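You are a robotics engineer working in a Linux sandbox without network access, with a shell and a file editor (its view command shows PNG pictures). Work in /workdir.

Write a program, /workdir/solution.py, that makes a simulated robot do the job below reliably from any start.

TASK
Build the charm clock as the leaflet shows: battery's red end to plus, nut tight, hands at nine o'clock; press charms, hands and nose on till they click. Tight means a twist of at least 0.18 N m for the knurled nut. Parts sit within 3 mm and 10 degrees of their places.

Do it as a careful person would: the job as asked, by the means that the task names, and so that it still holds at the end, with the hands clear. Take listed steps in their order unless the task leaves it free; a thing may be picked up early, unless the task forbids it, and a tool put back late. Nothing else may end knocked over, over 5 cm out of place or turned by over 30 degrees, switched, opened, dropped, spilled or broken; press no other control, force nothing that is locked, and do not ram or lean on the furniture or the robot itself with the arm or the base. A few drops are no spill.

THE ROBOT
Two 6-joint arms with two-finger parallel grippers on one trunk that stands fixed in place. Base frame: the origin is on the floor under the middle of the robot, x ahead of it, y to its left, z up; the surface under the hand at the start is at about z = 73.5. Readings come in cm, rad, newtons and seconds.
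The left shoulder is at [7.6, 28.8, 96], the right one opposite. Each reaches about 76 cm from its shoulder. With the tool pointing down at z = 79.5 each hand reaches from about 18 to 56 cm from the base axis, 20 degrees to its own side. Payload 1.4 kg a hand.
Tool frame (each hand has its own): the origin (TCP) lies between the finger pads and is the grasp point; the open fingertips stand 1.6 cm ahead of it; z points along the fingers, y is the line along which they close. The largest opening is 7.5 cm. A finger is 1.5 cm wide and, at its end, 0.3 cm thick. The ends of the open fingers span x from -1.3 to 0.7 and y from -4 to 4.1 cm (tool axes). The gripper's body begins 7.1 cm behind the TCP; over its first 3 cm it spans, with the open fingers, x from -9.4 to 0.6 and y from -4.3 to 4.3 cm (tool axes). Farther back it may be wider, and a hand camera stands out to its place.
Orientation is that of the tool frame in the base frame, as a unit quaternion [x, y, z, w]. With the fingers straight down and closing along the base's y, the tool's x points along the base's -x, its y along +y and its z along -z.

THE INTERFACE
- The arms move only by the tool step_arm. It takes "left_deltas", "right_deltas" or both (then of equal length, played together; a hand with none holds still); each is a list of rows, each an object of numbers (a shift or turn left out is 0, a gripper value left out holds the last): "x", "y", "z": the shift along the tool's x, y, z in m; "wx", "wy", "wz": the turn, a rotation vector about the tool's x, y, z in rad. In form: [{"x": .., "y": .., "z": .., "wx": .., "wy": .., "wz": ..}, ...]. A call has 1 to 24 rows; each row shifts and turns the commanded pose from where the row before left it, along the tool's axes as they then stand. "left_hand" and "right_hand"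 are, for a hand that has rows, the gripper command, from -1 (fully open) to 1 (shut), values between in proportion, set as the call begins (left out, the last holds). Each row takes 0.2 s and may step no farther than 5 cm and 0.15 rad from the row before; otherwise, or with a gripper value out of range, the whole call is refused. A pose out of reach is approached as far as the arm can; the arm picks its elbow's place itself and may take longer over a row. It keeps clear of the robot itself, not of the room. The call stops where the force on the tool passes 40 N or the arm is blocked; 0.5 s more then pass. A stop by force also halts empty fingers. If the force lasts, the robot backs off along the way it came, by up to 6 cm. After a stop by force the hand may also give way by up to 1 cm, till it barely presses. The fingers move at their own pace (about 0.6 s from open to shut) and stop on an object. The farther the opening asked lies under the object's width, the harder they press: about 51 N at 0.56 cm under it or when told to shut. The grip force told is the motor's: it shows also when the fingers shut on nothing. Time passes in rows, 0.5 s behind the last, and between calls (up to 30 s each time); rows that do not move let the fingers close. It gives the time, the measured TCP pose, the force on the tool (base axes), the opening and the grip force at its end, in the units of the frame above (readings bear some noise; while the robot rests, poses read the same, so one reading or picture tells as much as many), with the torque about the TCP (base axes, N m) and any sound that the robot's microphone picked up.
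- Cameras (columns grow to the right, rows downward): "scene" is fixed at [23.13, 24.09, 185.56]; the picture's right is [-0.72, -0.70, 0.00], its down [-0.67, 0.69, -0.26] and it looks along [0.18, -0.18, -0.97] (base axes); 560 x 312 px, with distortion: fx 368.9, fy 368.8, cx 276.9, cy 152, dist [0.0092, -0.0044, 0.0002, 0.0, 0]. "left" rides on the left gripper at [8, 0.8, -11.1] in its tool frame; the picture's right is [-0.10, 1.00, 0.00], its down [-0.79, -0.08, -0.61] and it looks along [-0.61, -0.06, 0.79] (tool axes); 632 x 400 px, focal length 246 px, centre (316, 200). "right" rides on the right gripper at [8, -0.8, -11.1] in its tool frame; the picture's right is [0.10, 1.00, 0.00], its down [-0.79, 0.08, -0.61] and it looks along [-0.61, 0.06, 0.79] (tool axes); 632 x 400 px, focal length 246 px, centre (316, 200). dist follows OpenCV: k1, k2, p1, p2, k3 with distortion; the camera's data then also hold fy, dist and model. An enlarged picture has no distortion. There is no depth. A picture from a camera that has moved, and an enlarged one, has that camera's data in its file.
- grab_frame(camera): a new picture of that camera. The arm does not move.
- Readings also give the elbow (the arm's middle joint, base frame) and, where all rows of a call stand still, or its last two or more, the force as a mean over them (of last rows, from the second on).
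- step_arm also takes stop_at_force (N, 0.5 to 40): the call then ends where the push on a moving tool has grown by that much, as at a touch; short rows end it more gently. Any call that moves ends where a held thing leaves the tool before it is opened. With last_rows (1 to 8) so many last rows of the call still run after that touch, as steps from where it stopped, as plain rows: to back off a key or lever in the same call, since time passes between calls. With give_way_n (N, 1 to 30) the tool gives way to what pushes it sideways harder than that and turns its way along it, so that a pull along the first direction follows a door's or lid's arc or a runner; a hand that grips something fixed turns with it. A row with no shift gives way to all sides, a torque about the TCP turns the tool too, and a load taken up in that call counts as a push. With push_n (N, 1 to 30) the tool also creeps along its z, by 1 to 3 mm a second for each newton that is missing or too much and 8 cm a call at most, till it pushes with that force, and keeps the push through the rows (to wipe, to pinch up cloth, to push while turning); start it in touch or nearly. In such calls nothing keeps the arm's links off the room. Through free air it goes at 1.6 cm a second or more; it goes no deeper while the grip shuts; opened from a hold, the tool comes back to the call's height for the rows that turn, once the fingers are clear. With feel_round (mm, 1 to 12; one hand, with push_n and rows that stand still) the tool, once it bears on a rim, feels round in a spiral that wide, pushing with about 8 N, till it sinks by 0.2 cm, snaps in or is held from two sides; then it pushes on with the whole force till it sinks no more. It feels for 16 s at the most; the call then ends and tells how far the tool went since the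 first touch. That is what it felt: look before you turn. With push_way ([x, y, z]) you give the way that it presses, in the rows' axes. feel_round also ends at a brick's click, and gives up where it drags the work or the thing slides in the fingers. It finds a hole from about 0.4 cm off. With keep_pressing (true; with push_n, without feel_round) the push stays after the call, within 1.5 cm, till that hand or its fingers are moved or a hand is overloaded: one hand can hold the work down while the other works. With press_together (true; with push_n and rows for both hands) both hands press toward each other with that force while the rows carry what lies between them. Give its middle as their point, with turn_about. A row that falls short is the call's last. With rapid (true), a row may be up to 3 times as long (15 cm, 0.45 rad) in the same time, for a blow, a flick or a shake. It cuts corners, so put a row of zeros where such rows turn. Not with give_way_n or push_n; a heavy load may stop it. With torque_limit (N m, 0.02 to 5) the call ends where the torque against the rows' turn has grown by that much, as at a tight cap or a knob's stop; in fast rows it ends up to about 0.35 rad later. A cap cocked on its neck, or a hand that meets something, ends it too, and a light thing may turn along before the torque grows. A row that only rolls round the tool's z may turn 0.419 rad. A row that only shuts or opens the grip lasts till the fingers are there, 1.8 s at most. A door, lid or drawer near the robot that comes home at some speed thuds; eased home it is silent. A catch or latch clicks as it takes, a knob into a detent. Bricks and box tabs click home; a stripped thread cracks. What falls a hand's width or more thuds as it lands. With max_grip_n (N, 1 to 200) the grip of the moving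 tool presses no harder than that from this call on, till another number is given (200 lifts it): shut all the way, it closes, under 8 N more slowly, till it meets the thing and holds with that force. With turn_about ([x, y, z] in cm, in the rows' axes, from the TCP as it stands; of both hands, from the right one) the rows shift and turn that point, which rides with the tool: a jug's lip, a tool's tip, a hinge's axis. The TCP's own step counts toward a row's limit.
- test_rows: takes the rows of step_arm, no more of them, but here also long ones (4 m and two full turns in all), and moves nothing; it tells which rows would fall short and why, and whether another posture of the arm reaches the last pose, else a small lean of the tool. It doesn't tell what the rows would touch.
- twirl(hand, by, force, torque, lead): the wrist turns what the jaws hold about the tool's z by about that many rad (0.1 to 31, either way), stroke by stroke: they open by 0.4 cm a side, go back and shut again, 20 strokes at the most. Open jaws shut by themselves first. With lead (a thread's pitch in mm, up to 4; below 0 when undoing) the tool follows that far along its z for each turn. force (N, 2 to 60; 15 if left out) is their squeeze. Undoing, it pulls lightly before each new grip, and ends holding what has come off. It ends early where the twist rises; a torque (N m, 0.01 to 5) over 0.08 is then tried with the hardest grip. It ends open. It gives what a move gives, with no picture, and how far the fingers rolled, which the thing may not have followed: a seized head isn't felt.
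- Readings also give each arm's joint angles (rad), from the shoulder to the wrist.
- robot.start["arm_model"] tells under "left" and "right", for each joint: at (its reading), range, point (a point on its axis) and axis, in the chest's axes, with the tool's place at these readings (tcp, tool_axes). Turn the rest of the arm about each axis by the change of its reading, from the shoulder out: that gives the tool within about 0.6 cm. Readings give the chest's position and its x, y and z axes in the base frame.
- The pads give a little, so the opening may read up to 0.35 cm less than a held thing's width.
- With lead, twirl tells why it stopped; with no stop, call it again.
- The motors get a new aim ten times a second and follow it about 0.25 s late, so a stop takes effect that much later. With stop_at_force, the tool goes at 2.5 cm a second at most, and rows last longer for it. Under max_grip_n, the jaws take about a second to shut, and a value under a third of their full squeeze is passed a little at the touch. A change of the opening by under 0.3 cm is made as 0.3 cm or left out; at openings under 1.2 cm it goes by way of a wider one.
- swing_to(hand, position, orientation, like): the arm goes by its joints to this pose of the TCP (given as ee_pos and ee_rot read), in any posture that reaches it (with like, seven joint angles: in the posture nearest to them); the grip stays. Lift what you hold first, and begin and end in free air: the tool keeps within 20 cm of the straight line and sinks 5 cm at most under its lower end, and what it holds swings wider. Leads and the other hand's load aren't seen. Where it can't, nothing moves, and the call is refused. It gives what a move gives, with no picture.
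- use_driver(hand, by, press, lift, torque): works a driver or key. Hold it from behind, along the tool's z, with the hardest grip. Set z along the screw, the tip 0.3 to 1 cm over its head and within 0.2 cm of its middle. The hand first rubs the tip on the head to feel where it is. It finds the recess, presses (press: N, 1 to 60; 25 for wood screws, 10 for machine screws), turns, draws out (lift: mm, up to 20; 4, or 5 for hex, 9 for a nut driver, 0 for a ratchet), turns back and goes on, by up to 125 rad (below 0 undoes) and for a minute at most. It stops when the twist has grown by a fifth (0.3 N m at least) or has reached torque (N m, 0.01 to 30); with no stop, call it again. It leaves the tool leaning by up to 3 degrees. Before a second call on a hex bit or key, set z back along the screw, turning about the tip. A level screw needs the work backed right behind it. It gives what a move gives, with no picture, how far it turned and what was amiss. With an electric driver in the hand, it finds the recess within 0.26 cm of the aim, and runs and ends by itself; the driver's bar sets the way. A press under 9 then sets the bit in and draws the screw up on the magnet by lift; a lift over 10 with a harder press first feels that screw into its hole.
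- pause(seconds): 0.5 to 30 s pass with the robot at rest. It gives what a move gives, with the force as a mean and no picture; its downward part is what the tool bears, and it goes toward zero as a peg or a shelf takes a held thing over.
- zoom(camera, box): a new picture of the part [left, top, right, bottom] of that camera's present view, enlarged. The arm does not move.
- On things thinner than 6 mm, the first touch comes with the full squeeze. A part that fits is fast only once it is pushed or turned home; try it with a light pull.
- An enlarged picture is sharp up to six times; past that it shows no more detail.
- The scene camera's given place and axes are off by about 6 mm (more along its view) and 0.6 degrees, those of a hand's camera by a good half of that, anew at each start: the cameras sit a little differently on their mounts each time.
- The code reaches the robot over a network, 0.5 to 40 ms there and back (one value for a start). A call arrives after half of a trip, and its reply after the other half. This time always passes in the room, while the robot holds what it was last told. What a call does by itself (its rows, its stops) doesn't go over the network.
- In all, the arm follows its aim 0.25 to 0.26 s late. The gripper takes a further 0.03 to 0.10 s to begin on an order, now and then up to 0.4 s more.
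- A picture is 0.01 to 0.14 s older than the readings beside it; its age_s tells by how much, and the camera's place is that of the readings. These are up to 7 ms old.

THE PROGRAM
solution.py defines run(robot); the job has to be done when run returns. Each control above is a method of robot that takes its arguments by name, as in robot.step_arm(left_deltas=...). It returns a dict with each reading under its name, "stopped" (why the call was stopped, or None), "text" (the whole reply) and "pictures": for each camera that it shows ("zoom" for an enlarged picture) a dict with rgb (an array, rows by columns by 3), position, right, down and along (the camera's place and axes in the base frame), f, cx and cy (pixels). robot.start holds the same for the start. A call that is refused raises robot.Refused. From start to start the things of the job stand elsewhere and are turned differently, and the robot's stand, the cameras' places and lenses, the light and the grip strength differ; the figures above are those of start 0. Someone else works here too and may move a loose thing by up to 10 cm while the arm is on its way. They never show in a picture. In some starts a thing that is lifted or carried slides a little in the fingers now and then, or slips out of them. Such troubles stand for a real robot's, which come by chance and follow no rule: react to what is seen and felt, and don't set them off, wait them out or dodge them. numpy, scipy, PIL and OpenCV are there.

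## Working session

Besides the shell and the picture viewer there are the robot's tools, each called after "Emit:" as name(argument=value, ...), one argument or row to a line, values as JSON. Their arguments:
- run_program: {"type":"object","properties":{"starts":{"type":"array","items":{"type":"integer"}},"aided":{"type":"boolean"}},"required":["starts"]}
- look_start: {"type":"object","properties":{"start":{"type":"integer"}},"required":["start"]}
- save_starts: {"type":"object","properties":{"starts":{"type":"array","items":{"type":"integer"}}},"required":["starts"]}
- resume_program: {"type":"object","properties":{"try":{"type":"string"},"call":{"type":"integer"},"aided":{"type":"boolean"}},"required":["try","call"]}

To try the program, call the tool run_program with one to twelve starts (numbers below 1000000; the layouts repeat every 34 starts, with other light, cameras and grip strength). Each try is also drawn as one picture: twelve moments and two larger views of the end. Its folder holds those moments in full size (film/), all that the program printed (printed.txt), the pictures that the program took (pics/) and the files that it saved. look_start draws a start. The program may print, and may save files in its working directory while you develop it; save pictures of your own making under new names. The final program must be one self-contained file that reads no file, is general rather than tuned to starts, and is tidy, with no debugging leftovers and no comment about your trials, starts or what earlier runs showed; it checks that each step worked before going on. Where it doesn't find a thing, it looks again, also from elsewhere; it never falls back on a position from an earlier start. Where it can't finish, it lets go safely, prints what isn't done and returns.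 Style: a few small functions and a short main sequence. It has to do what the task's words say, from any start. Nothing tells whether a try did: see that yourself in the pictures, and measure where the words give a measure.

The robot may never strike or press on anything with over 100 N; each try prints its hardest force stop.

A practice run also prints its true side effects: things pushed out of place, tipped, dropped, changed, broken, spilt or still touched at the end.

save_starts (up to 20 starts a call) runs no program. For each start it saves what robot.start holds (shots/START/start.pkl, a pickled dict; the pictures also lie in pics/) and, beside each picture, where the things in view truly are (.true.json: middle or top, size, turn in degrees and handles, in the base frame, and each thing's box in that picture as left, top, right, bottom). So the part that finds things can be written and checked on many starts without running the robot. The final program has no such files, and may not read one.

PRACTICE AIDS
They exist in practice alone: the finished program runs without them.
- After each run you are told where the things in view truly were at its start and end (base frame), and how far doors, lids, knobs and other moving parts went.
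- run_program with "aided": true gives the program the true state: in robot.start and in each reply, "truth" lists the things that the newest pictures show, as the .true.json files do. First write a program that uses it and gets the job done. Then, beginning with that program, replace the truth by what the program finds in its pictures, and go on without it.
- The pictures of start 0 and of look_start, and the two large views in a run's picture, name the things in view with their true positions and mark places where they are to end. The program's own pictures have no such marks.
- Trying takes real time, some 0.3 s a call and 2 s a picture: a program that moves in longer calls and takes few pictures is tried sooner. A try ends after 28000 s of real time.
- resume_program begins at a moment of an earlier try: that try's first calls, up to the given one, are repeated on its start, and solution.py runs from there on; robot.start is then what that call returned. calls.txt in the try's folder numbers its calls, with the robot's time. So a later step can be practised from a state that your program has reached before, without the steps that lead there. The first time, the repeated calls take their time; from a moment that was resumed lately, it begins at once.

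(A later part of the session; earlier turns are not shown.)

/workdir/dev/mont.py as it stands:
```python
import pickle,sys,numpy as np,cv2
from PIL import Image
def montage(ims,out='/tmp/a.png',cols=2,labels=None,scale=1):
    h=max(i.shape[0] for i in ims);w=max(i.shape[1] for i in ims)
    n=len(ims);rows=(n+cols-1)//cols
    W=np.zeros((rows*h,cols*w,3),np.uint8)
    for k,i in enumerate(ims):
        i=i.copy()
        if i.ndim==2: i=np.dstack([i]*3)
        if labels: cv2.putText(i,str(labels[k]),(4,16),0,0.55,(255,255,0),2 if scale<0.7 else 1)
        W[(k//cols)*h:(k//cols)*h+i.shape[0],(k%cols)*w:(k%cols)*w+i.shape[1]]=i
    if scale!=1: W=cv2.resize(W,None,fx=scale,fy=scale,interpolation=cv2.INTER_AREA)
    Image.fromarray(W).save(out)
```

View /tmp/a.png

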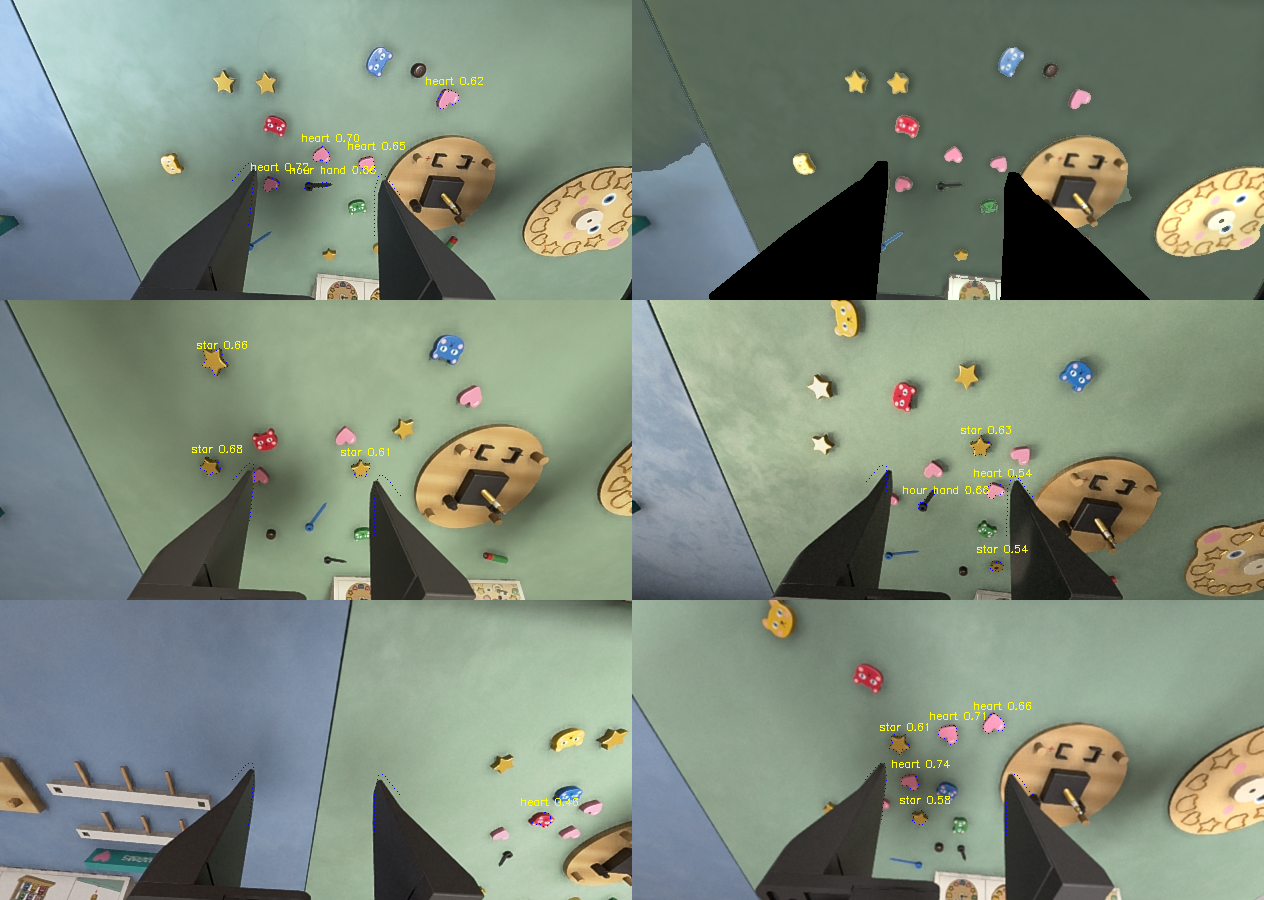

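```bash
cd /workdir; ls; ls dev src runs; wc -l src/* dev/*.py; cat src/a_geometry.py src/b_models.py
```

```text
dev
pics
runs
shots
solution.py
src
start0
dev:
basesets.pkl
cal.pkl
core0.py
dialsets.pkl
e1.py
e2.py
e3.py
kin0.py
lib.py
m0.py
mont.py
parts.pkl
pfit.py
rect.py
t.py
t2.py

runs:
002_start1
003_start0
004_start0
005_start0
006_start0
007_start0

src:
a_geometry.py
b_models.py
c_vision.py
   78 src/a_geometry.py
  185 src/b_models.py
  234 src/c_vision.py
   85 dev/core0.py
   48 dev/e1.py
   55 dev/e2.py
   20 dev/e3.py
   95 dev/kin0.py
   16 dev/lib.py
   80 dev/m0.py
   13 dev/mont.py
   58 dev/pfit.py
   28 dev/rect.py
   11 dev/t.py
   12 dev/t2.py
 1018 total
"""Builds the charm clock in the leaflet's order: battery, dial, nut, bears, hearts, stars, hands, nose.

Parts are found by matching solid models to the pictures. Each arm calibrates itself on the clock's base,
and every fit is steered by the hand camera. Lengths are in cm, poses are 4 x 4 matrices in the base frame.
"""
from collections import namedtuple
from dataclasses import dataclass

import cv2
import numpy as np
from numpy.linalg import inv, norm
from scipy import ndimage
from scipy.optimize import least_squares
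from scipy.spatial.transform import Rotation

TABLE = 73.5


class Trouble(Exception):
    """A step did not work out."""


# ---------------------------------------------------------------- geometry

def turn(axis, angle):
    """Pose(s) that turn about the x, y or z axis (0, 1, 2)."""
    angle = np.asarray(angle, float)
    pose = np.tile(np.eye(4), angle.shape + (1, 1))
    i, j = (axis + 1) % 3, (axis + 2) % 3
    pose[..., i, i] = pose[..., j, j] = np.cos(angle)
    pose[..., j, i], pose[..., i, j] = np.sin(angle), -np.sin(angle)
    return pose


def shift(x=0.0, y=0.0, z=0.0):
    pose = np.eye(4)
    pose[:3, 3] = x, y, z
    return pose


def flat(x, y, z, yaw):
    return shift(x, y, z) @ turn(2, yaw)


def twist(six):
    """The pose for a shift and a rotation vector."""
    pose = shift(*six[:3])
    pose[:3, :3] = Rotation.from_rotvec(six[3:]).as_matrix()
    return pose


def untwist(pose):
    return np.r_[pose[:3, 3], Rotation.from_matrix(pose[:3, :3]).as_rotvec()]


def carry(pose, points):
    """Points moved by one pose, or by each of many."""
    if pose.ndim == 2:
        return np.asarray(points) @ pose[:3, :3].T + pose[:3, 3]
    return np.asarray(points) @ pose[..., :3, :3].swapaxes(-1, -2) + pose[..., None, :3, 3]


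def yaw_of(pose):
    return np.arctan2(pose[1, 0] - pose[0, 1], pose[0, 0] + pose[1, 1])


def lean_of(pose):
    return np.arccos(np.clip(pose[2, 2], -1, 1))


def wrap(angle, period=2 * np.pi):
    return (angle + period / 2) % period - period / 2


def apart(a, b):
    return norm(a[:2, 3] - b[:2, 3])


# ---------------------------------------------------------------- solid models
# A model is a list of layers, painted in order. A layer is a union of convex point clouds of one colour.

Layer = namedtuple('Layer', 'colour pieces traced', defaults=[True])

MAT, WOOD, TAN, BLACK = (150, 175, 150), (205, 155, 95), (235, 195, 130), (55, 52, 50)
GOLD, WHITE, ROSE, IRIS = (215, 165, 65), (240, 235, 220), (235, 160, 165), (60, 130, 200)
RED, GREEN, BLUE, YELLOW, PINK = (215, 35, 55), (55, 145, 70), (50, 110, 200), (235, 190, 45), (228, 135, 165)
BASE_TOP, DIAL_SEAT, DIAL_FACE, MUZZLE_TOP, RIM_HEIGHT = 1.14, 3.06, 0.6, 1.69, 0.28
SHAFT = ((0.394, 5.56), (0.304, 6.35), (0.217, 7.35), (0.141, 8.19))
BATTERY_Y, RING = -5.58, 8.3


def oval(a, b=None, x=0.0, y=0.0, power=1.0, count=32):
    angle = np.arange(count) * 2 * np.pi / count
    unit = np.c_[np.cos(angle), np.sin(angle)]
    return np.sign(unit) * abs(unit) ** power * [a, b or a] + [x, y]


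def prism(outline, *heights):
    return np.vstack([np.c_[outline, np.full(len(outline), z)] for z in heights])


def block(x0, x1, y0, y1, *heights):
    return prism([[x0, y0], [x1, y0], [x1, y1], [x0, y1]], *heights)


def lathe(*profile, x=0.0, y=0.0, count=32):
    return np.vstack([prism(oval(r, r, x, y, count=count), z) for r, z in profile])


def bevelled(outline, low, high, bevel):
    outline = np.asarray(outline, float)
    along = np.roll(outline, -1, 0) - np.roll(outline, 1, 0)
    outward = along[:, ::-1] * [1, -1] / norm(along, axis=1, keepdims=True) * bevel
    steps = ((0.3, low + 0.3 * bevel), (0, low + bevel), (0, high - bevel), (0.3, high - 0.3 * bevel), (1, high))
    return np.vstack([prism(outline - inset * outward, z) for inset, z in steps])


def pair(piece):
    return [piece, piece * [-1, 1, 1]]


def moved(model, pose):
    return [layer._replace(pieces=[carry(pose, piece) for piece in layer.pieces]) for layer in model]


def points_of(model):
    return np.vstack([piece for layer in model for piece in layer.pieces])


def shaft_model(low):
    lows = [low] + [top for _, top in SHAFT]
    colours = ((190, 145, 55), (190, 188, 182), (190, 145, 55), (150, 150, 150))
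    return [Layer(colour, [lathe((r, max(z, low)), (r, top))])
            for colour, z, (r, top) in zip(colours, lows, SHAFT) if top > low]


def base_model():
    top, y = BASE_TOP, BATTERY_Y
    corners = np.vstack([oval(0.3, 0.3, i, j, count=12) for i in (-2.49, 2.49) for j in (-2.49, 2.49)])
    black = [bevelled(cv2.convexHull(corners.astype(np.float32))[:, 0], top, DIAL_SEAT, 0.29)]
    black += pair(lathe((0.78, top), (0.78, DIAL_SEAT), x=3.6, y=3.0))
    black += pair(lathe((0.48, top), (0.48, 3.78), (0.29, 3.97), x=3.6, y=3.0))
    black += pair(block(2.63, 2.91, y - 1.06, y + 1.06, top, 2.0))
    for side in (-1, 1):
        black += pair(block(1.32, 2.91, y + side * 0.78, y + side * 1.06, top, 2.0))
    posts = [lathe((0.6, top), (0.6, DIAL_SEAT), x=i, y=j) for i in (-5.9, 5.9) for j in (-5.9, 5.9)]
    minus, plus = pair(block(-4.21, -3.36, y - 0.09, y + 0.09, top))
    return [Layer(WOOD, [lathe((9.37, 0), (9.37, top), count=96)]),
            Layer((200, 50, 40), [plus, block(3.69, 3.88, y - 0.42, y + 0.42, top)]), Layer(BLACK, [minus]),
            Layer(WOOD, posts, False), Layer(BLACK, black)] + shaft_model(DIAL_SEAT)


def dial_model():
    face, disc = DIAL_FACE, oval(10.56, count=120)
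    brow = pair(prism([[0, 0], [10.2, 2.8], [9.9, 5.6], [5.7, 9.7], [4.0, 9.8]], 0, face))
    ears = pair(prism(oval(2.6, 2.6, 8.05, 8.05), 0, face))
    return [Layer(TAN, [prism(np.vstack([disc[55:], disc[:6]]), 0, face), prism(disc[23:38], 0, face)]),
            Layer(TAN, brow + ears + [prism(np.vstack([disc[23:38] * 0.99, [[-8, 0], [8, 0]]]), face)], False),
            Layer(ROSE, pair(prism(oval(1.3, 1.3, 8.49, 8.49), face)) + pair(prism(oval(1.11, 0.81, 4.4, -1.6), face))),
            Layer(WHITE, pair(prism(oval(1.41, 1.11, 3.6, 3.0), face))),
            Layer(IRIS, pair(prism(oval(0.85, 0.85, 3.6, 3.0), face))),
            Layer(BLACK, pair(prism(oval(0.56, 0.56, 3.6, 3.0), face)), False),
            Layer(WHITE, [lathe((2.28, face), (2.28, MUZZLE_TOP), count=64)]),
            Layer(BLACK, [lathe((0.43, MUZZLE_TOP))])]


def bear_model(colour):
    body = [bevelled(oval(1.585, 1.145, 0, -0.085, 0.75, 48), 0, 1.1, 0.15)]
    body += pair(bevelled(oval(0.46, 0.5, 1.15, 0.89, count=24), 0, 1.1, 0.15))
    spots = pair(prism(oval(0.21, 0.21, 1.2, 1.04), 1.1)) + pair(prism(oval(0.27, 0.23, 1.06, -0.45), 1.1))
    return [Layer(colour, body), Layer((235, 185, 195), spots),
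            Layer(WHITE, pair(prism(oval(0.385, 0.27, 0.685, 0.19), 1.1))),
            Layer(IRIS, pair(prism(oval(0.17, 0.25, 0.685, 0.19), 1.1)), False)]


def heart_model():
    lobe = oval(0.645, 0.665, 0.75, 0.45, count=28)[np.arange(-1, 13)]
    half = np.vstack([[[0, -1.28], [0.1, -1.26], [0.83, -0.57], [1.2, -0.17]], lobe, [[-0.4, -0.1], [-0.3, -0.9]]])
    return [Layer(PINK, pair(bevelled(half, 0, 1.1, 0.18)))]


def star_model():
    flank = np.array([[0.5, 0], [0.48, 0.68], [0.3, 1.0], [0.085, 1.43], [0.03, 1.51]])
    ray = bevelled(np.vstack([flank, flank[::-1] * [-1, 1]]), 0, 1.1, 0.1)
    return [Layer(GOLD, [carry(turn(2, k * 2 * np.pi / 5), ray) for k in range(5)])]


def hand_model(colour, length, half_width, hole):
    blade = [[-half_width, 0.3], [half_width, 0.3], [half_width, length - 0.7], [0, length], [-half_width, length - 0.7]]
    return [Layer(colour, [prism(blade, 0, 0.2), lathe((0.74, 0), (0.74, 0.8))]),
            Layer(tuple(np.multiply(colour, 0.4)), [lathe((hole, 0.8))], False)]


def battery_model():
    cell = [Layer(GREEN, [lathe((0.69, -2.45), (0.69, 1.33))]), Layer((205, 40, 40), [lathe((0.69, 1.33), (0.69, 2.45))])]
    return moved(cell, shift(z=0.7) @ turn(1, np.pi / 2))


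def finger_model(opening):
    """Both fingers in the tool frame: the tips, whose outline is traced, and the roots."""
    def slab(*levels):
        return np.vstack([block(x0, x1, opening / 2, opening / 2 + thick, z) for z, x0, x1, thick in levels])
    tip = slab((1.6, -0.47, 0.55, 0.24), (1.5, -0.6, 0.62, 0.28), (-0.9, -2.65, 0.7, 0.72))
    root = slab((-0.85, -2.7, 0.75, 0.76), (-4.5, -6.0, 0.8, 2.3), (-7.1, -9.4, 0.8, 3.2))
    return [Layer(BLACK, [tip, tip * [1, -1, 1]]), Layer(BLACK, [root, root * [1, -1, 1]], False)]


# A grip: the heading across the jaws and its middle in the part's frame, the width there, the fingertips' height,
# and a cost (from 3 up it only serves to fetch the part).
Grip = namedtuple('Grip', 'heading x y width tip cost')
Kind = namedtuple('Kind', 'model symmetry grips')


def both_ways(*grips):
    return [grip._replace(heading=np.radians(grip.heading + half)) for grip in grips for half in (0, 180)]


def any_way(width, tip, cost, y=0.0):
    return both_ways(*[Grip(heading, 0, y, width, tip, cost) for heading in range(0, 180, 15)])


BEAR_GRIPS = both_ways(Grip(90, 0, 0.1, 3.17, 0.45, 0), Grip(0, 0, -0.1, 2.4, 0.45, 0.5)) + any_way(3.3, 0.3, 4)
HEART_GRIPS = both_ways(Grip(135, 0.1, -0.15, 2.35, 0.45, 0), Grip(45, -0.1, -0.15, 2.35, 0.45, 0),
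                        Grip(90, 0, 0.4, 2.8, 0.45, 0.7)) + any_way(2.7, 0.3, 4, 0.1)
STAR_GRIPS = both_ways(*[Grip(a, -0.2 * np.sin(np.radians(a)), 0.2 * np.cos(np.radians(a)), 2.65, 0.45, 0)
                         for a in range(0, 360, 72)])
HAND_GRIPS = both_ways(*[Grip(90 + a, 0, 0, 1.48, 0.22, abs(a) / 30) for a in (-20, -10, 0, 10, 20)]) + any_way(1.48, 0.33, 5)
BATTERY_GRIPS = both_ways(Grip(0, 0, 0, 1.38, 0.3, 0), Grip(90, 0, 0, 4.9, 0.3, 3),
                          *[Grip(a, 0, 0, 2.0, 0.3, 3 + abs(a) / 20) for a in (-45, -30, -15, 15, 30, 45)])
KINDS = {
    'base': Kind(base_model(), 1, []),
    'battery': Kind(battery_model(), 1, BATTERY_GRIPS),
    'dial': Kind(dial_model(), 1, any_way(4.56, 0.85, 0)),
    'nut': Kind([Layer(GOLD, [lathe((1.255, 0), (1.255, 0.9), count=48)]), Layer((70, 55, 25), [lathe((0.425, 0.9))])],
                24, any_way(2.5, 0.25, 0)),
    'green bear': Kind(bear_model(GREEN), 1, BEAR_GRIPS),
    'blue bear': Kind(bear_model(BLUE), 1, BEAR_GRIPS),
    'yellow bear': Kind(bear_model(YELLOW), 1, BEAR_GRIPS),
    'red bear': Kind(bear_model(RED), 1, BEAR_GRIPS),
    'heart': Kind(heart_model(), 1, HEART_GRIPS),
    'star': Kind(star_model(), 5, STAR_GRIPS),
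    'hour hand': Kind(hand_model((72, 68, 68), 4.2, 0.39, 0.31), 1, HAND_GRIPS),
    'minute hand': Kind(hand_model(BLUE, 6.1, 0.26, 0.23), 1, HAND_GRIPS),
    'nose': Kind([Layer((75, 48, 42), [lathe((0.8, 0.1), (0.905, 0.32), (0.905, 0.62), (0.87, 0.8), (0.77, 0.96),
                                            (0.61, 1.06), (0.43, 1.1))])], 24, any_way(1.8, 0.25, 0)),
}


@dataclass(eq=False)
class Thing:
    name: str
    pose: np.ndarray
    score: float = 0.0

    @property
    def model(self):
        return KINDS[self.name].model

    @property
    def layers(self):
        return moved(self.model, self.pose)
```

```bash
cd /workdir; cat src/c_vision.py; cat dev/lib.py; cat dev/kin0.py
```

```text
# ---------------------------------------------------------------- vision

def tone(rgb):
    """Colour as logarithms, with brightness counting little, so that light and shade matter less."""
    logs = np.log(np.asarray(rgb, np.float32) + 6)
    return logs - 0.7 * logs.mean(-1, keepdims=True)


def shaded(colour, beside):
    """The colour of a side face, which is darker and mirrors what lies beside it."""
    beside = np.asarray(beside, float)
    return np.asarray(colour) * 0.5 * (beside / beside.mean(-1, keepdims=True)) ** 0.8


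class Picture:
    def __init__(self, rgb, focal, centre, camera, fingers=()):
        self.rgb, self.focal, self.centre, self.camera = rgb, focal, np.asarray(centre, float), camera
        self.fingers = list(fingers)
        self.size = np.array(rgb.shape[1::-1])
        self.smooth = cv2.GaussianBlur(rgb.astype(np.float32), (0, 0), 0.7)
        self.tone = tone(self.smooth)

    def project(self, points):
        local = (np.asarray(points) - self.camera[:3, 3]) @ self.camera[:3, :3]
        return self.centre + self.focal * local[..., :2] / np.maximum(local[..., 2:], 0.3)

    def on_plane(self, pixels, z):
        rays = np.insert((pixels - self.centre) / self.focal, 2, 1, axis=-1) @ self.camera[:3, :3].T
        return self.camera[:3, 3] + rays * (z - self.camera[2, 3]) / np.minimum(rays[..., 2:], -1e-3)

    def scale(self, point):
        """Pixels for a centimetre at this point."""
        return self.focal / max((point - self.camera[:3, 3]) @ self.camera[:3, 2], 0.3)

    def paint(self, layers):
        """A map of the layer on top at each pixel, and the outlines of the traced pieces."""
        labels, outlines = np.full(self.size[::-1], -1, np.int16), []
        for index, layer in enumerate(layers):
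            for piece in layer.pieces:
                pixels = self.project(piece)
                if (pixels.max(0) > 0).all() and (pixels.min(0) < self.size).all():
                    hull = cv2.convexHull(pixels.astype(np.float32), returnPoints=False)[:, 0]
                    cv2.fillConvexPoly(labels, np.round((pixels[hull] - 0.5) * 16).astype(np.int32), index, shift=4)
                    if layer.traced:
                        outlines.append((index, piece[hull], pixels[hull]))
        return labels, outlines


def camera_pose(data):
    pose = shift(*data['position'])
    pose[:3, :3] = Rotation.from_matrix(np.c_[data['right'], data['down'], data['along']]).as_matrix()
    return pose


def outline_samples(picture, layers, own):
    """Points on the visible outlines of the layers in the range own, with normals and the colours on both sides."""
    labels, outlines = picture.paint(layers)
    rows = [np.zeros((0, 6))]
    for index, corners, pixels in outlines:
        if index in own:
            sides = np.roll(pixels, -1, 0) - pixels
            lengths = norm(sides, axis=1) + 1e-9
            ends = np.cumsum(lengths)
            marks = np.arange(2, ends[-1], 4)
            i = np.searchsorted(ends, marks)
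            share = ((ends[i] - marks) / lengths[i])[:, None]
            rows.append(np.c_[corners[i] * share + np.roll(corners, -1, 0)[i] * (1 - share),
                              sides[i, ::-1] * [1, -1] / lengths[i, None], np.full(len(i), index)])
    rows = np.vstack(rows)
    pixels = picture.project(rows[:, :3])
    inside = ((pixels > 4) & (pixels < picture.size - 4)).all(1)
    rows, pixels = rows[inside], pixels[inside]
    inner, outer = (labels[tuple((pixels + step * rows[:, 3:5]).astype(int).T[::-1])] for step in (-1.3, 1.6))
    colours = np.array([layer.colour for layer in layers] + [MAT], float)
    seen = (inner == rows[:, 5]) & (outer < inner) & (colours[inner] != colours[outer]).any(1)
    return rows[seen, :3], rows[seen, 3:5], colours[inner[seen]], colours[outer[seen]]


def find_edges(picture, pixels, normals, inner, outer, reach):
    """Along each normal: where the colour changes from inner to outer, and how well it does."""
    steps = np.arange(-reach - 2, reach + 2.01, 0.5)
    path = pixels[:, None] + steps[:, None] * normals[:, None] - 0.5
    across = normals[:, None, ::-1] * [-1.2, 1.2]

    def sample(image):
        return sum(cv2.remap(image, (path + k * across).astype(np.float32), None, cv2.INTER_LINEAR,
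                             borderMode=cv2.BORDER_REPLICATE) for k in (-1, 0, 1)) / 3

    tones, scores = sample(picture.tone), []
    change = tones[:, :-8] - tones[:, 8:]
    for colour in (inner, shaded(inner, outer)):
        wanted = (tone(colour) - tone(outer))[:, None]
        size = norm(wanted, axis=2) + 1e-6
        along = (change * wanted).sum(2) / size
        aside = np.sqrt(np.maximum((change ** 2).sum(2) - along ** 2, 0))
        scores.append((np.minimum(along, 1.2 * size + 0.2 * along) - 0.7 * aside) / size)
    score = np.maximum(*scores)
    row, best = np.arange(len(pixels)), np.argmax(score * (1 - 0.3 * (steps[4:-4] / reach) ** 2), 1)
    ramp = sample(picture.smooth)[row[:, None], best[:, None] + np.arange(9)]
    span = (ramp[:, 0] - ramp[:, 8])[:, None]
    share = np.clip(((ramp - ramp[:, 8:]) * span).sum(2) / ((span ** 2).sum(2) + 1e-6), -0.2, 1.2)
    offset = steps[best] + 0.5 * (share.sum(1) - 0.5)
    return pixels + offset[:, None] * normals, np.clip((score[row, best] - 0.15) / 0.3, 0, 1)


def refine(picture, model, prior, spread, reach=0.3, behind=(), before=None, start=None):
    """Fits a model's outlines to the picture. Returns its pose and the share of the outline that was found."""
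    behind, before = list(behind), picture.fingers if before is None else list(before)
    own = range(len(behind), len(behind) + len(model))
    stiffness = 1 / np.square(spread)
    six = np.zeros(6) if start is None else untwist(inv(prior) @ start)
    widest = np.clip(reach * picture.scale(prior[:3, 3]), 4, 40)
    for pixel_reach in np.geomspace(widest, 3, int(2 + widest ** 0.5)).round():
        pose = prior @ twist(six)
        points, normals, inner, outer = outline_samples(picture, behind + moved(model, pose) + before, own)
        if len(points) < 12:
            return pose, 0.0
        edges, trust = find_edges(picture, picture.project(points), normals, inner, outer, pixel_reach)
        points = carry(inv(pose), points)

        def misfit(values):
            return ((picture.project(carry(prior @ twist(values), points)) - edges) * normals).sum(1)

        for tolerance in np.maximum(0.6, pixel_reach / 3 * 0.75 ** np.arange(4)):
            error = misfit(six)
            slope = np.stack([(misfit(six + 1e-4 * unit) - error) / 1e-4 for unit in np.eye(6)], 1)
            weight = trust / (1 + (error / tolerance) ** 2) ** 2 / (3 * tolerance) ** 2
            six = six - np.linalg.solve(slope.T @ (slope * weight[:, None]) + np.diag(stiffness),
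                                        slope.T @ (weight * error) + stiffness * six)
    return prior @ twist(six), float(np.mean(trust * (abs(misfit(six)) < 1.5)))


def against_mat(picture):
    """The picture with the mat's light and shade evened out, a mask of the bare mat, and one of the open view."""
    grid = np.dstack(np.meshgrid(*(np.arange(n) + 0.5 for n in picture.size)))
    places = picture.on_plane(grid, TABLE)
    fingers = (picture.paint(picture.fingers)[0] >= 0).astype(np.uint8)
    view = cv2.dilate(fingers, np.ones((5, 5), np.uint8)) == 0
    hue = picture.tone - picture.tone.mean(2, keepdims=True)
    mat_hue = tone(MAT) - tone(MAT).mean()
    mat = view & (norm(hue - mat_hue, axis=2) < 0.2) & (hue[..., 1] - hue[..., 0] > 0) & (hue[..., 1] > 0.03)
    mat &= (abs(places[..., 0] - 48) < 34) & (abs(places[..., 1]) < 65)
    if mat.sum() < 500:
        return picture.smooth, mat, view
    local = np.median(picture.smooth[mat], axis=0) * np.ones_like(picture.smooth)
    scale = picture.scale(np.median(places[mat], axis=0))
    for blur in (8, 3, 1.5):
        even = picture.smooth / local * MAT
        if blur < 8:
            mat = view & (norm(tone(even) - tone(MAT), axis=2) < 0.15)
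        small = cv2.resize(np.dstack([picture.smooth, np.ones(mat.shape)]) * mat[..., None], None, fx=0.125, fy=0.125,
                           interpolation=cv2.INTER_AREA)
        sums = cv2.resize(cv2.GaussianBlur(small, (0, 0), blur * scale / 8), tuple(map(int, picture.size)))
        local = (sums[..., :3] + 0.02 * local) / (sums[..., 3:] + 0.02)
    even = (picture.smooth / local * MAT).astype(np.float32)
    return even, view & (norm(tone(even) - tone(MAT), axis=2) < 0.17), view


def match(picture, even, view, name, place, slack, yaws=None):
    """Slides and turns a coloured drawing of the part over the picture. Returns it where it explains the most."""
    model, symmetry = KINDS[name].model, KINDS[name].symmetry
    points = points_of(model)
    middle = (points.min(0) + points.max(0)) / 2
    radius = norm(points - middle, axis=1).max()
    place = np.r_[place[:2], place[2] + middle[2]]
    around = place + prism(oval(radius), -middle[2], middle[2])
    pixels = picture.project(around)
    zoom = min(1.0, (30 + 4 * radius) / np.ptp(pixels, axis=0).max())
    pad = int(slack * picture.scale(place) * zoom) + 1
    corner, size = pixels.min(0), np.ceil(np.ptp(pixels, axis=0) * zoom).astype(int) + 1
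    warp = np.c_[np.eye(2) * zoom, pad - (corner - 0.5) * zoom - 0.5]
    patch, valid = (cv2.warpAffine(cv2.GaussianBlur(image, (0, 0), 0.35 / zoom), warp, tuple(map(int, size + 2 * pad)))
                    for image in (even, view.astype(np.float32)))
    tones = tone(patch)
    from_mat = norm(tones - tone(MAT), axis=2)
    gains = []
    for layer in model:
        options = tone([layer.colour, shaded(layer.colour, MAT), model[0].colour if radius < 2.5 else layer.colour])
        off = norm(tones[..., None, :] - options, axis=3).min(2)
        gains.append(((from_mat - off) / (from_mat + off + 0.05) * (valid > 0.9)).astype(np.float32))
    clutter = (np.clip(from_mat / 0.2 - 0.6, 0, 1) * (valid > 0.9)).astype(np.float32)
    canvas = Picture(np.zeros((*size[::-1], 3)), picture.focal * zoom, (picture.centre - corner) * zoom, picture.camera)
    best = Thing(name, shift(*place), -1.0)
    for yaw in np.radians(np.arange(0, 360 / symmetry, 15 if symmetry > 5 else 10)) if yaws is None else yaws:
        pose = flat(*place, yaw) @ shift(*-middle)
        labels = canvas.paint(moved(model, pose))[0]
        body = (labels >= 0).astype(np.float32)
        fringe = cv2.dilate(body, np.ones((7, 7), np.uint8)) - cv2.dilate(body, np.ones((3, 3), np.uint8))
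        masks = [(labels == index).astype(np.float32) for index in range(len(model))]
        weights = [(body.sum() / (mask.sum() + 1)) ** 0.5 if radius > 2.5 else 1 for mask in masks]
        total = sum(cv2.matchTemplate(gain, weight * mask, cv2.TM_CCORR) for gain, weight, mask in zip(gains, weights, masks))
        total = (total - cv2.matchTemplate(clutter, fringe, cv2.TM_CCORR)) / (np.dot(weights, np.sum(masks, (1, 2))) + 1)
        _, score, _, at = cv2.minMaxLoc(total)
        if score > best.score:
            found = picture.on_plane(picture.project(place) + (np.array(at) - pad) / zoom, place[2])
            best = Thing(name, shift(*(found - place)) @ pose, score)
    return best


def blobs(picture, even, mat, view):
    """Patches that stand out from the mat: the place on the table, the area in cm2 and the tone of each."""
    solid = cv2.morphologyEx((view & ~mat).astype(np.uint8), cv2.MORPH_OPEN, np.ones((2, 2), np.uint8))
    count, labels, stats, centres = cv2.connectedComponentsWithStats(solid)
    for index in range(1, count):
        place = picture.on_plane(centres[index] + 0.5, TABLE + 0.5) - [0, 0, 0.5]
        if stats[index, 4] > 25 and 12 < place[0] < 82 and abs(place[1]) < 68:
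            yield place, stats[index, 4] / picture.scale(place) ** 2, tone(even[labels == index])


def spot(picture, names, within=None):
    """The small parts that lie on the mat in this picture."""
    even, mat, view = against_mat(picture)
    found = []
    for place, area, tones in blobs(picture, even, mat, view):
        if not 1.0 < area < 30 or (within is not None and norm(place[:2] - within[:2]) > within[2]):
            continue
        tries = []
        for name in names:
            if np.mean(norm(tones - tone(KINDS[name].model[0].colour), axis=1) < 0.4) > 0.15:
                thing = match(picture, even, view, name, place, 0.7 if area < 11 else 2.5)
                if thing.score > 0.25:
                    pose, share = refine(picture, thing.model, thing.pose, (0.3, 0.3, 0.2, 0.01, 0.01, 0.15), 0.2)
                    tries.append(Thing(name, pose, (thing.score + share) / 2))
        for thing in sorted(tries, key=lambda item: -item.score):
            if thing.score > 0.45 and all(norm(middle_of(thing) - middle_of(other)) > 2 for other in found):
                found.append(thing)
    return found


def middle_of(thing):
    points = carry(thing.pose, points_of(thing.model))
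    return (points.min(0) + points.max(0)) / 2


import glob,pickle,json,sys,time
src=''.join(open(f).read() for f in sorted(glob.glob('/workdir/src/[a-y]_*.py')))
exec(compile(src,'src','exec'))
from mont import montage
np.set_printoptions(precision=2,suppress=True,linewidth=170)
def mkpic(d,cam=None,fingers=()): return Picture(d['rgb'],d['f'],(d['cx'],d['cy']),camera_pose(d) if cam is None else cam,fingers)
def overlay(pic,things,im=None,extra=()):
    im=pic.rgb.copy() if im is None else im
    for t in things:
        L=t.layers if isinstance(t,Thing) else t
        P=outline_samples(pic,L,range(len(L)))[0]
        for u in pic.project(P).astype(int): im[u[1],u[0]]=(0,0,255)
        if isinstance(t,Thing):
            u=pic.project(t.pose[:3,3]).astype(int); cv2.putText(im,f'{t.name} {t.score:.2f}',(int(u[0])-20,int(u[1])-12),0,0.35,(255,255,0))
    return im
SMALL=[n for n in KINDS if n not in('base','dial')]
import numpy as np, pickle, os, time
from scipy.spatial.transform import Rotation as R
from scipy.optimize import least_squares
import cv2

def rz(a): return R.from_euler('z',a).as_matrix()
def ry(a): return R.from_euler('y',a).as_matrix()
def rx(a): return R.from_euler('x',a).as_matrix()
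def rotv(v): return R.from_rotvec(v).as_matrix()
def vrot(m): return R.from_matrix(m).as_rotvec()
DOWN=np.diag([-1.,1,-1])
def tool(yaw,pitch=0,roll=0):
    # pitch>0: fingers lean outward
    return rz(yaw)@ry(-pitch)@rx(roll)@DOWN

class Kin:
    def __init__(s,start,hand):
        m=start['arm_model'][hand]
        s.idx=[0,1,3,4,5,6]
        s.at=np.array(m['at'])[s.idx]; s.rng=np.array(m['range'])[s.idx]
        s.pt=np.array(m['point'])[s.idx]+[0,0,96.0]; ax=np.array(m['axis'])[s.idx]
        s.ax=ax/np.linalg.norm(ax,axis=1)[:,None]
        s.tcp=np.array(m['tcp'])+[0,0,96.0]; s.R=R.from_matrix(np.array(m['tool_axes']).T).as_matrix()
    def fk(s,q,jac=False):
        M=np.eye(3); t=np.zeros(3); A=[];P=[]
        for i in range(6):
            A.append(M@s.ax[i]);P.append(M@s.pt[i]+t)
            r=rotv(s.ax[i]*(q[i]-s.at[i]))
            t=t+M@(s.pt[i]-r@s.pt[i]); M=M@r
        p=M@s.tcp+t
        if jac:
            A=np.array(A);P=np.array(P)
            return p,M@s.R,np.vstack([np.cross(A,p-P).T,A.T])
        return p,M@s.R
    def ik(s,p,Rm,q0=None):
        q=s.at.copy() if q0 is None else np.array(q0)
        for it in range(100):
            a,B,J=s.fk(q,True)
            e=np.r_[p-a,20*vrot(Rm@B.T)]; J[3:]*=20
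            if np.linalg.norm(e)<1e-3: break
            dq=np.linalg.solve(J.T@J+0.5*np.eye(6),J.T@e)
            dq*=min(1,0.3/np.abs(dq).max())
            q=np.clip(q+dq,s.rng[:,0],s.rng[:,1])
        return q,np.linalg.norm(e)

def rows(p0, r0, p1, r1, step=4.0, ang=0.14, n=1):
    p0=np.array(p0,float); p1=np.array(p1,float)
    rv=vrot(r0.T@r1)
    n=int(max(n,np.ceil(np.linalg.norm(p1-p0)/step),np.ceil(np.linalg.norm(rv)/ang)))
    out=[]
    for i in range(n):
        ri=r0@rotv(rv*i/n)
        d=ri.T@((p1-p0)/n)/100
        out.append(dict(x=d[0],y=d[1],z=d[2],wx=rv[0]/n,wy=rv[1]/n,wz=rv[2]/n))
    return out

LOG=[]
class Arm:
    def __init__(s,robot,hand):
        s.robot=robot;s.hand=hand;s.kin=Kin(robot.start,hand)
        s.read(robot.start); s.cp,s.cR=s.p.copy(),s.R.copy()
    def read(s,r):
        s.last=r
        s.p=np.array(r[s.hand+'_ee_pos']);s.R=R.from_quat(r[s.hand+'_ee_rot']).as_matrix()
        s.q=np.array(r[s.hand+'_joint angles'])[s.kin.idx]; s.w=r[s.hand+'_width']; s.F=np.array(r[s.hand+'_contact_force'])
    def go(s,p,Rm,grip=None,step=4.0,n=1,**kw):
        rr=rows(s.p,s.R,p,Rm,step=step,n=n)
        if grip is not None: kw[s.hand+'_hand']=grip
        for i in range(0,len(rr),24):
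            r=s.robot.step_arm(**{s.hand+'_deltas':rr[i:i+24]},**kw)
        s.cp,s.cR=np.array(p,float),Rm
        s.read(r)
        LOG.append(dict(kind='go',hand=s.hand,cp=s.cp,cR=s.cR,**{k:v for k,v in r.items() if k!='pictures'}))
        return r
    def err(s): return np.round(s.p-s.cp,2),np.round(np.degrees(vrot(s.R@s.cR.T)),2)
    def snap(s,box=None,cam=None,tag=''):
        cam=cam or s.hand
        r=s.robot.grab_frame(camera=cam) if box is None else s.robot.zoom(camera=cam,box=[float(b) for b in box])
        pic=r['pictures'][cam if box is None else 'zoom']
        LOG.append(dict(kind='pic',tag=tag,cam=cam,hand=s.hand,pic=pic,p=s.p,R=s.R,q=s.q,w=s.w,F=s.F,cp=s.cp,cR=s.cR,truth=r.get('truth')))
        return pic
def proj(pic,X):
    d=np.asarray(X,float)-pic['position']
    z=d@pic['along']
    return np.stack([pic['cx']+pic['f']*(d@pic['right'])/z,pic['cy']+pic['f']*(d@pic['down'])/z],-1)
def backproj(pic,uv,z):
    uv=np.asarray(uv,float)
    d=pic['along']+((uv[...,:1]-pic['cx'])*pic['right']+(uv[...,1:]-pic['cy'])*pic['down'])/pic['f']
    return pic['position']+d*((z-pic['position'][2])/d[...,2:])
def boxat(uv,k,W=632,H=400):
    w,h=W/k,H/k
    x=min(max(uv[0]-w/2,0),W-w);y=min(max(uv[1]-h/2,0),H-h)
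    return [x,y,x+w,y+h]
def save():
    pickle.dump(LOG,open('log.pkl','wb'))
```

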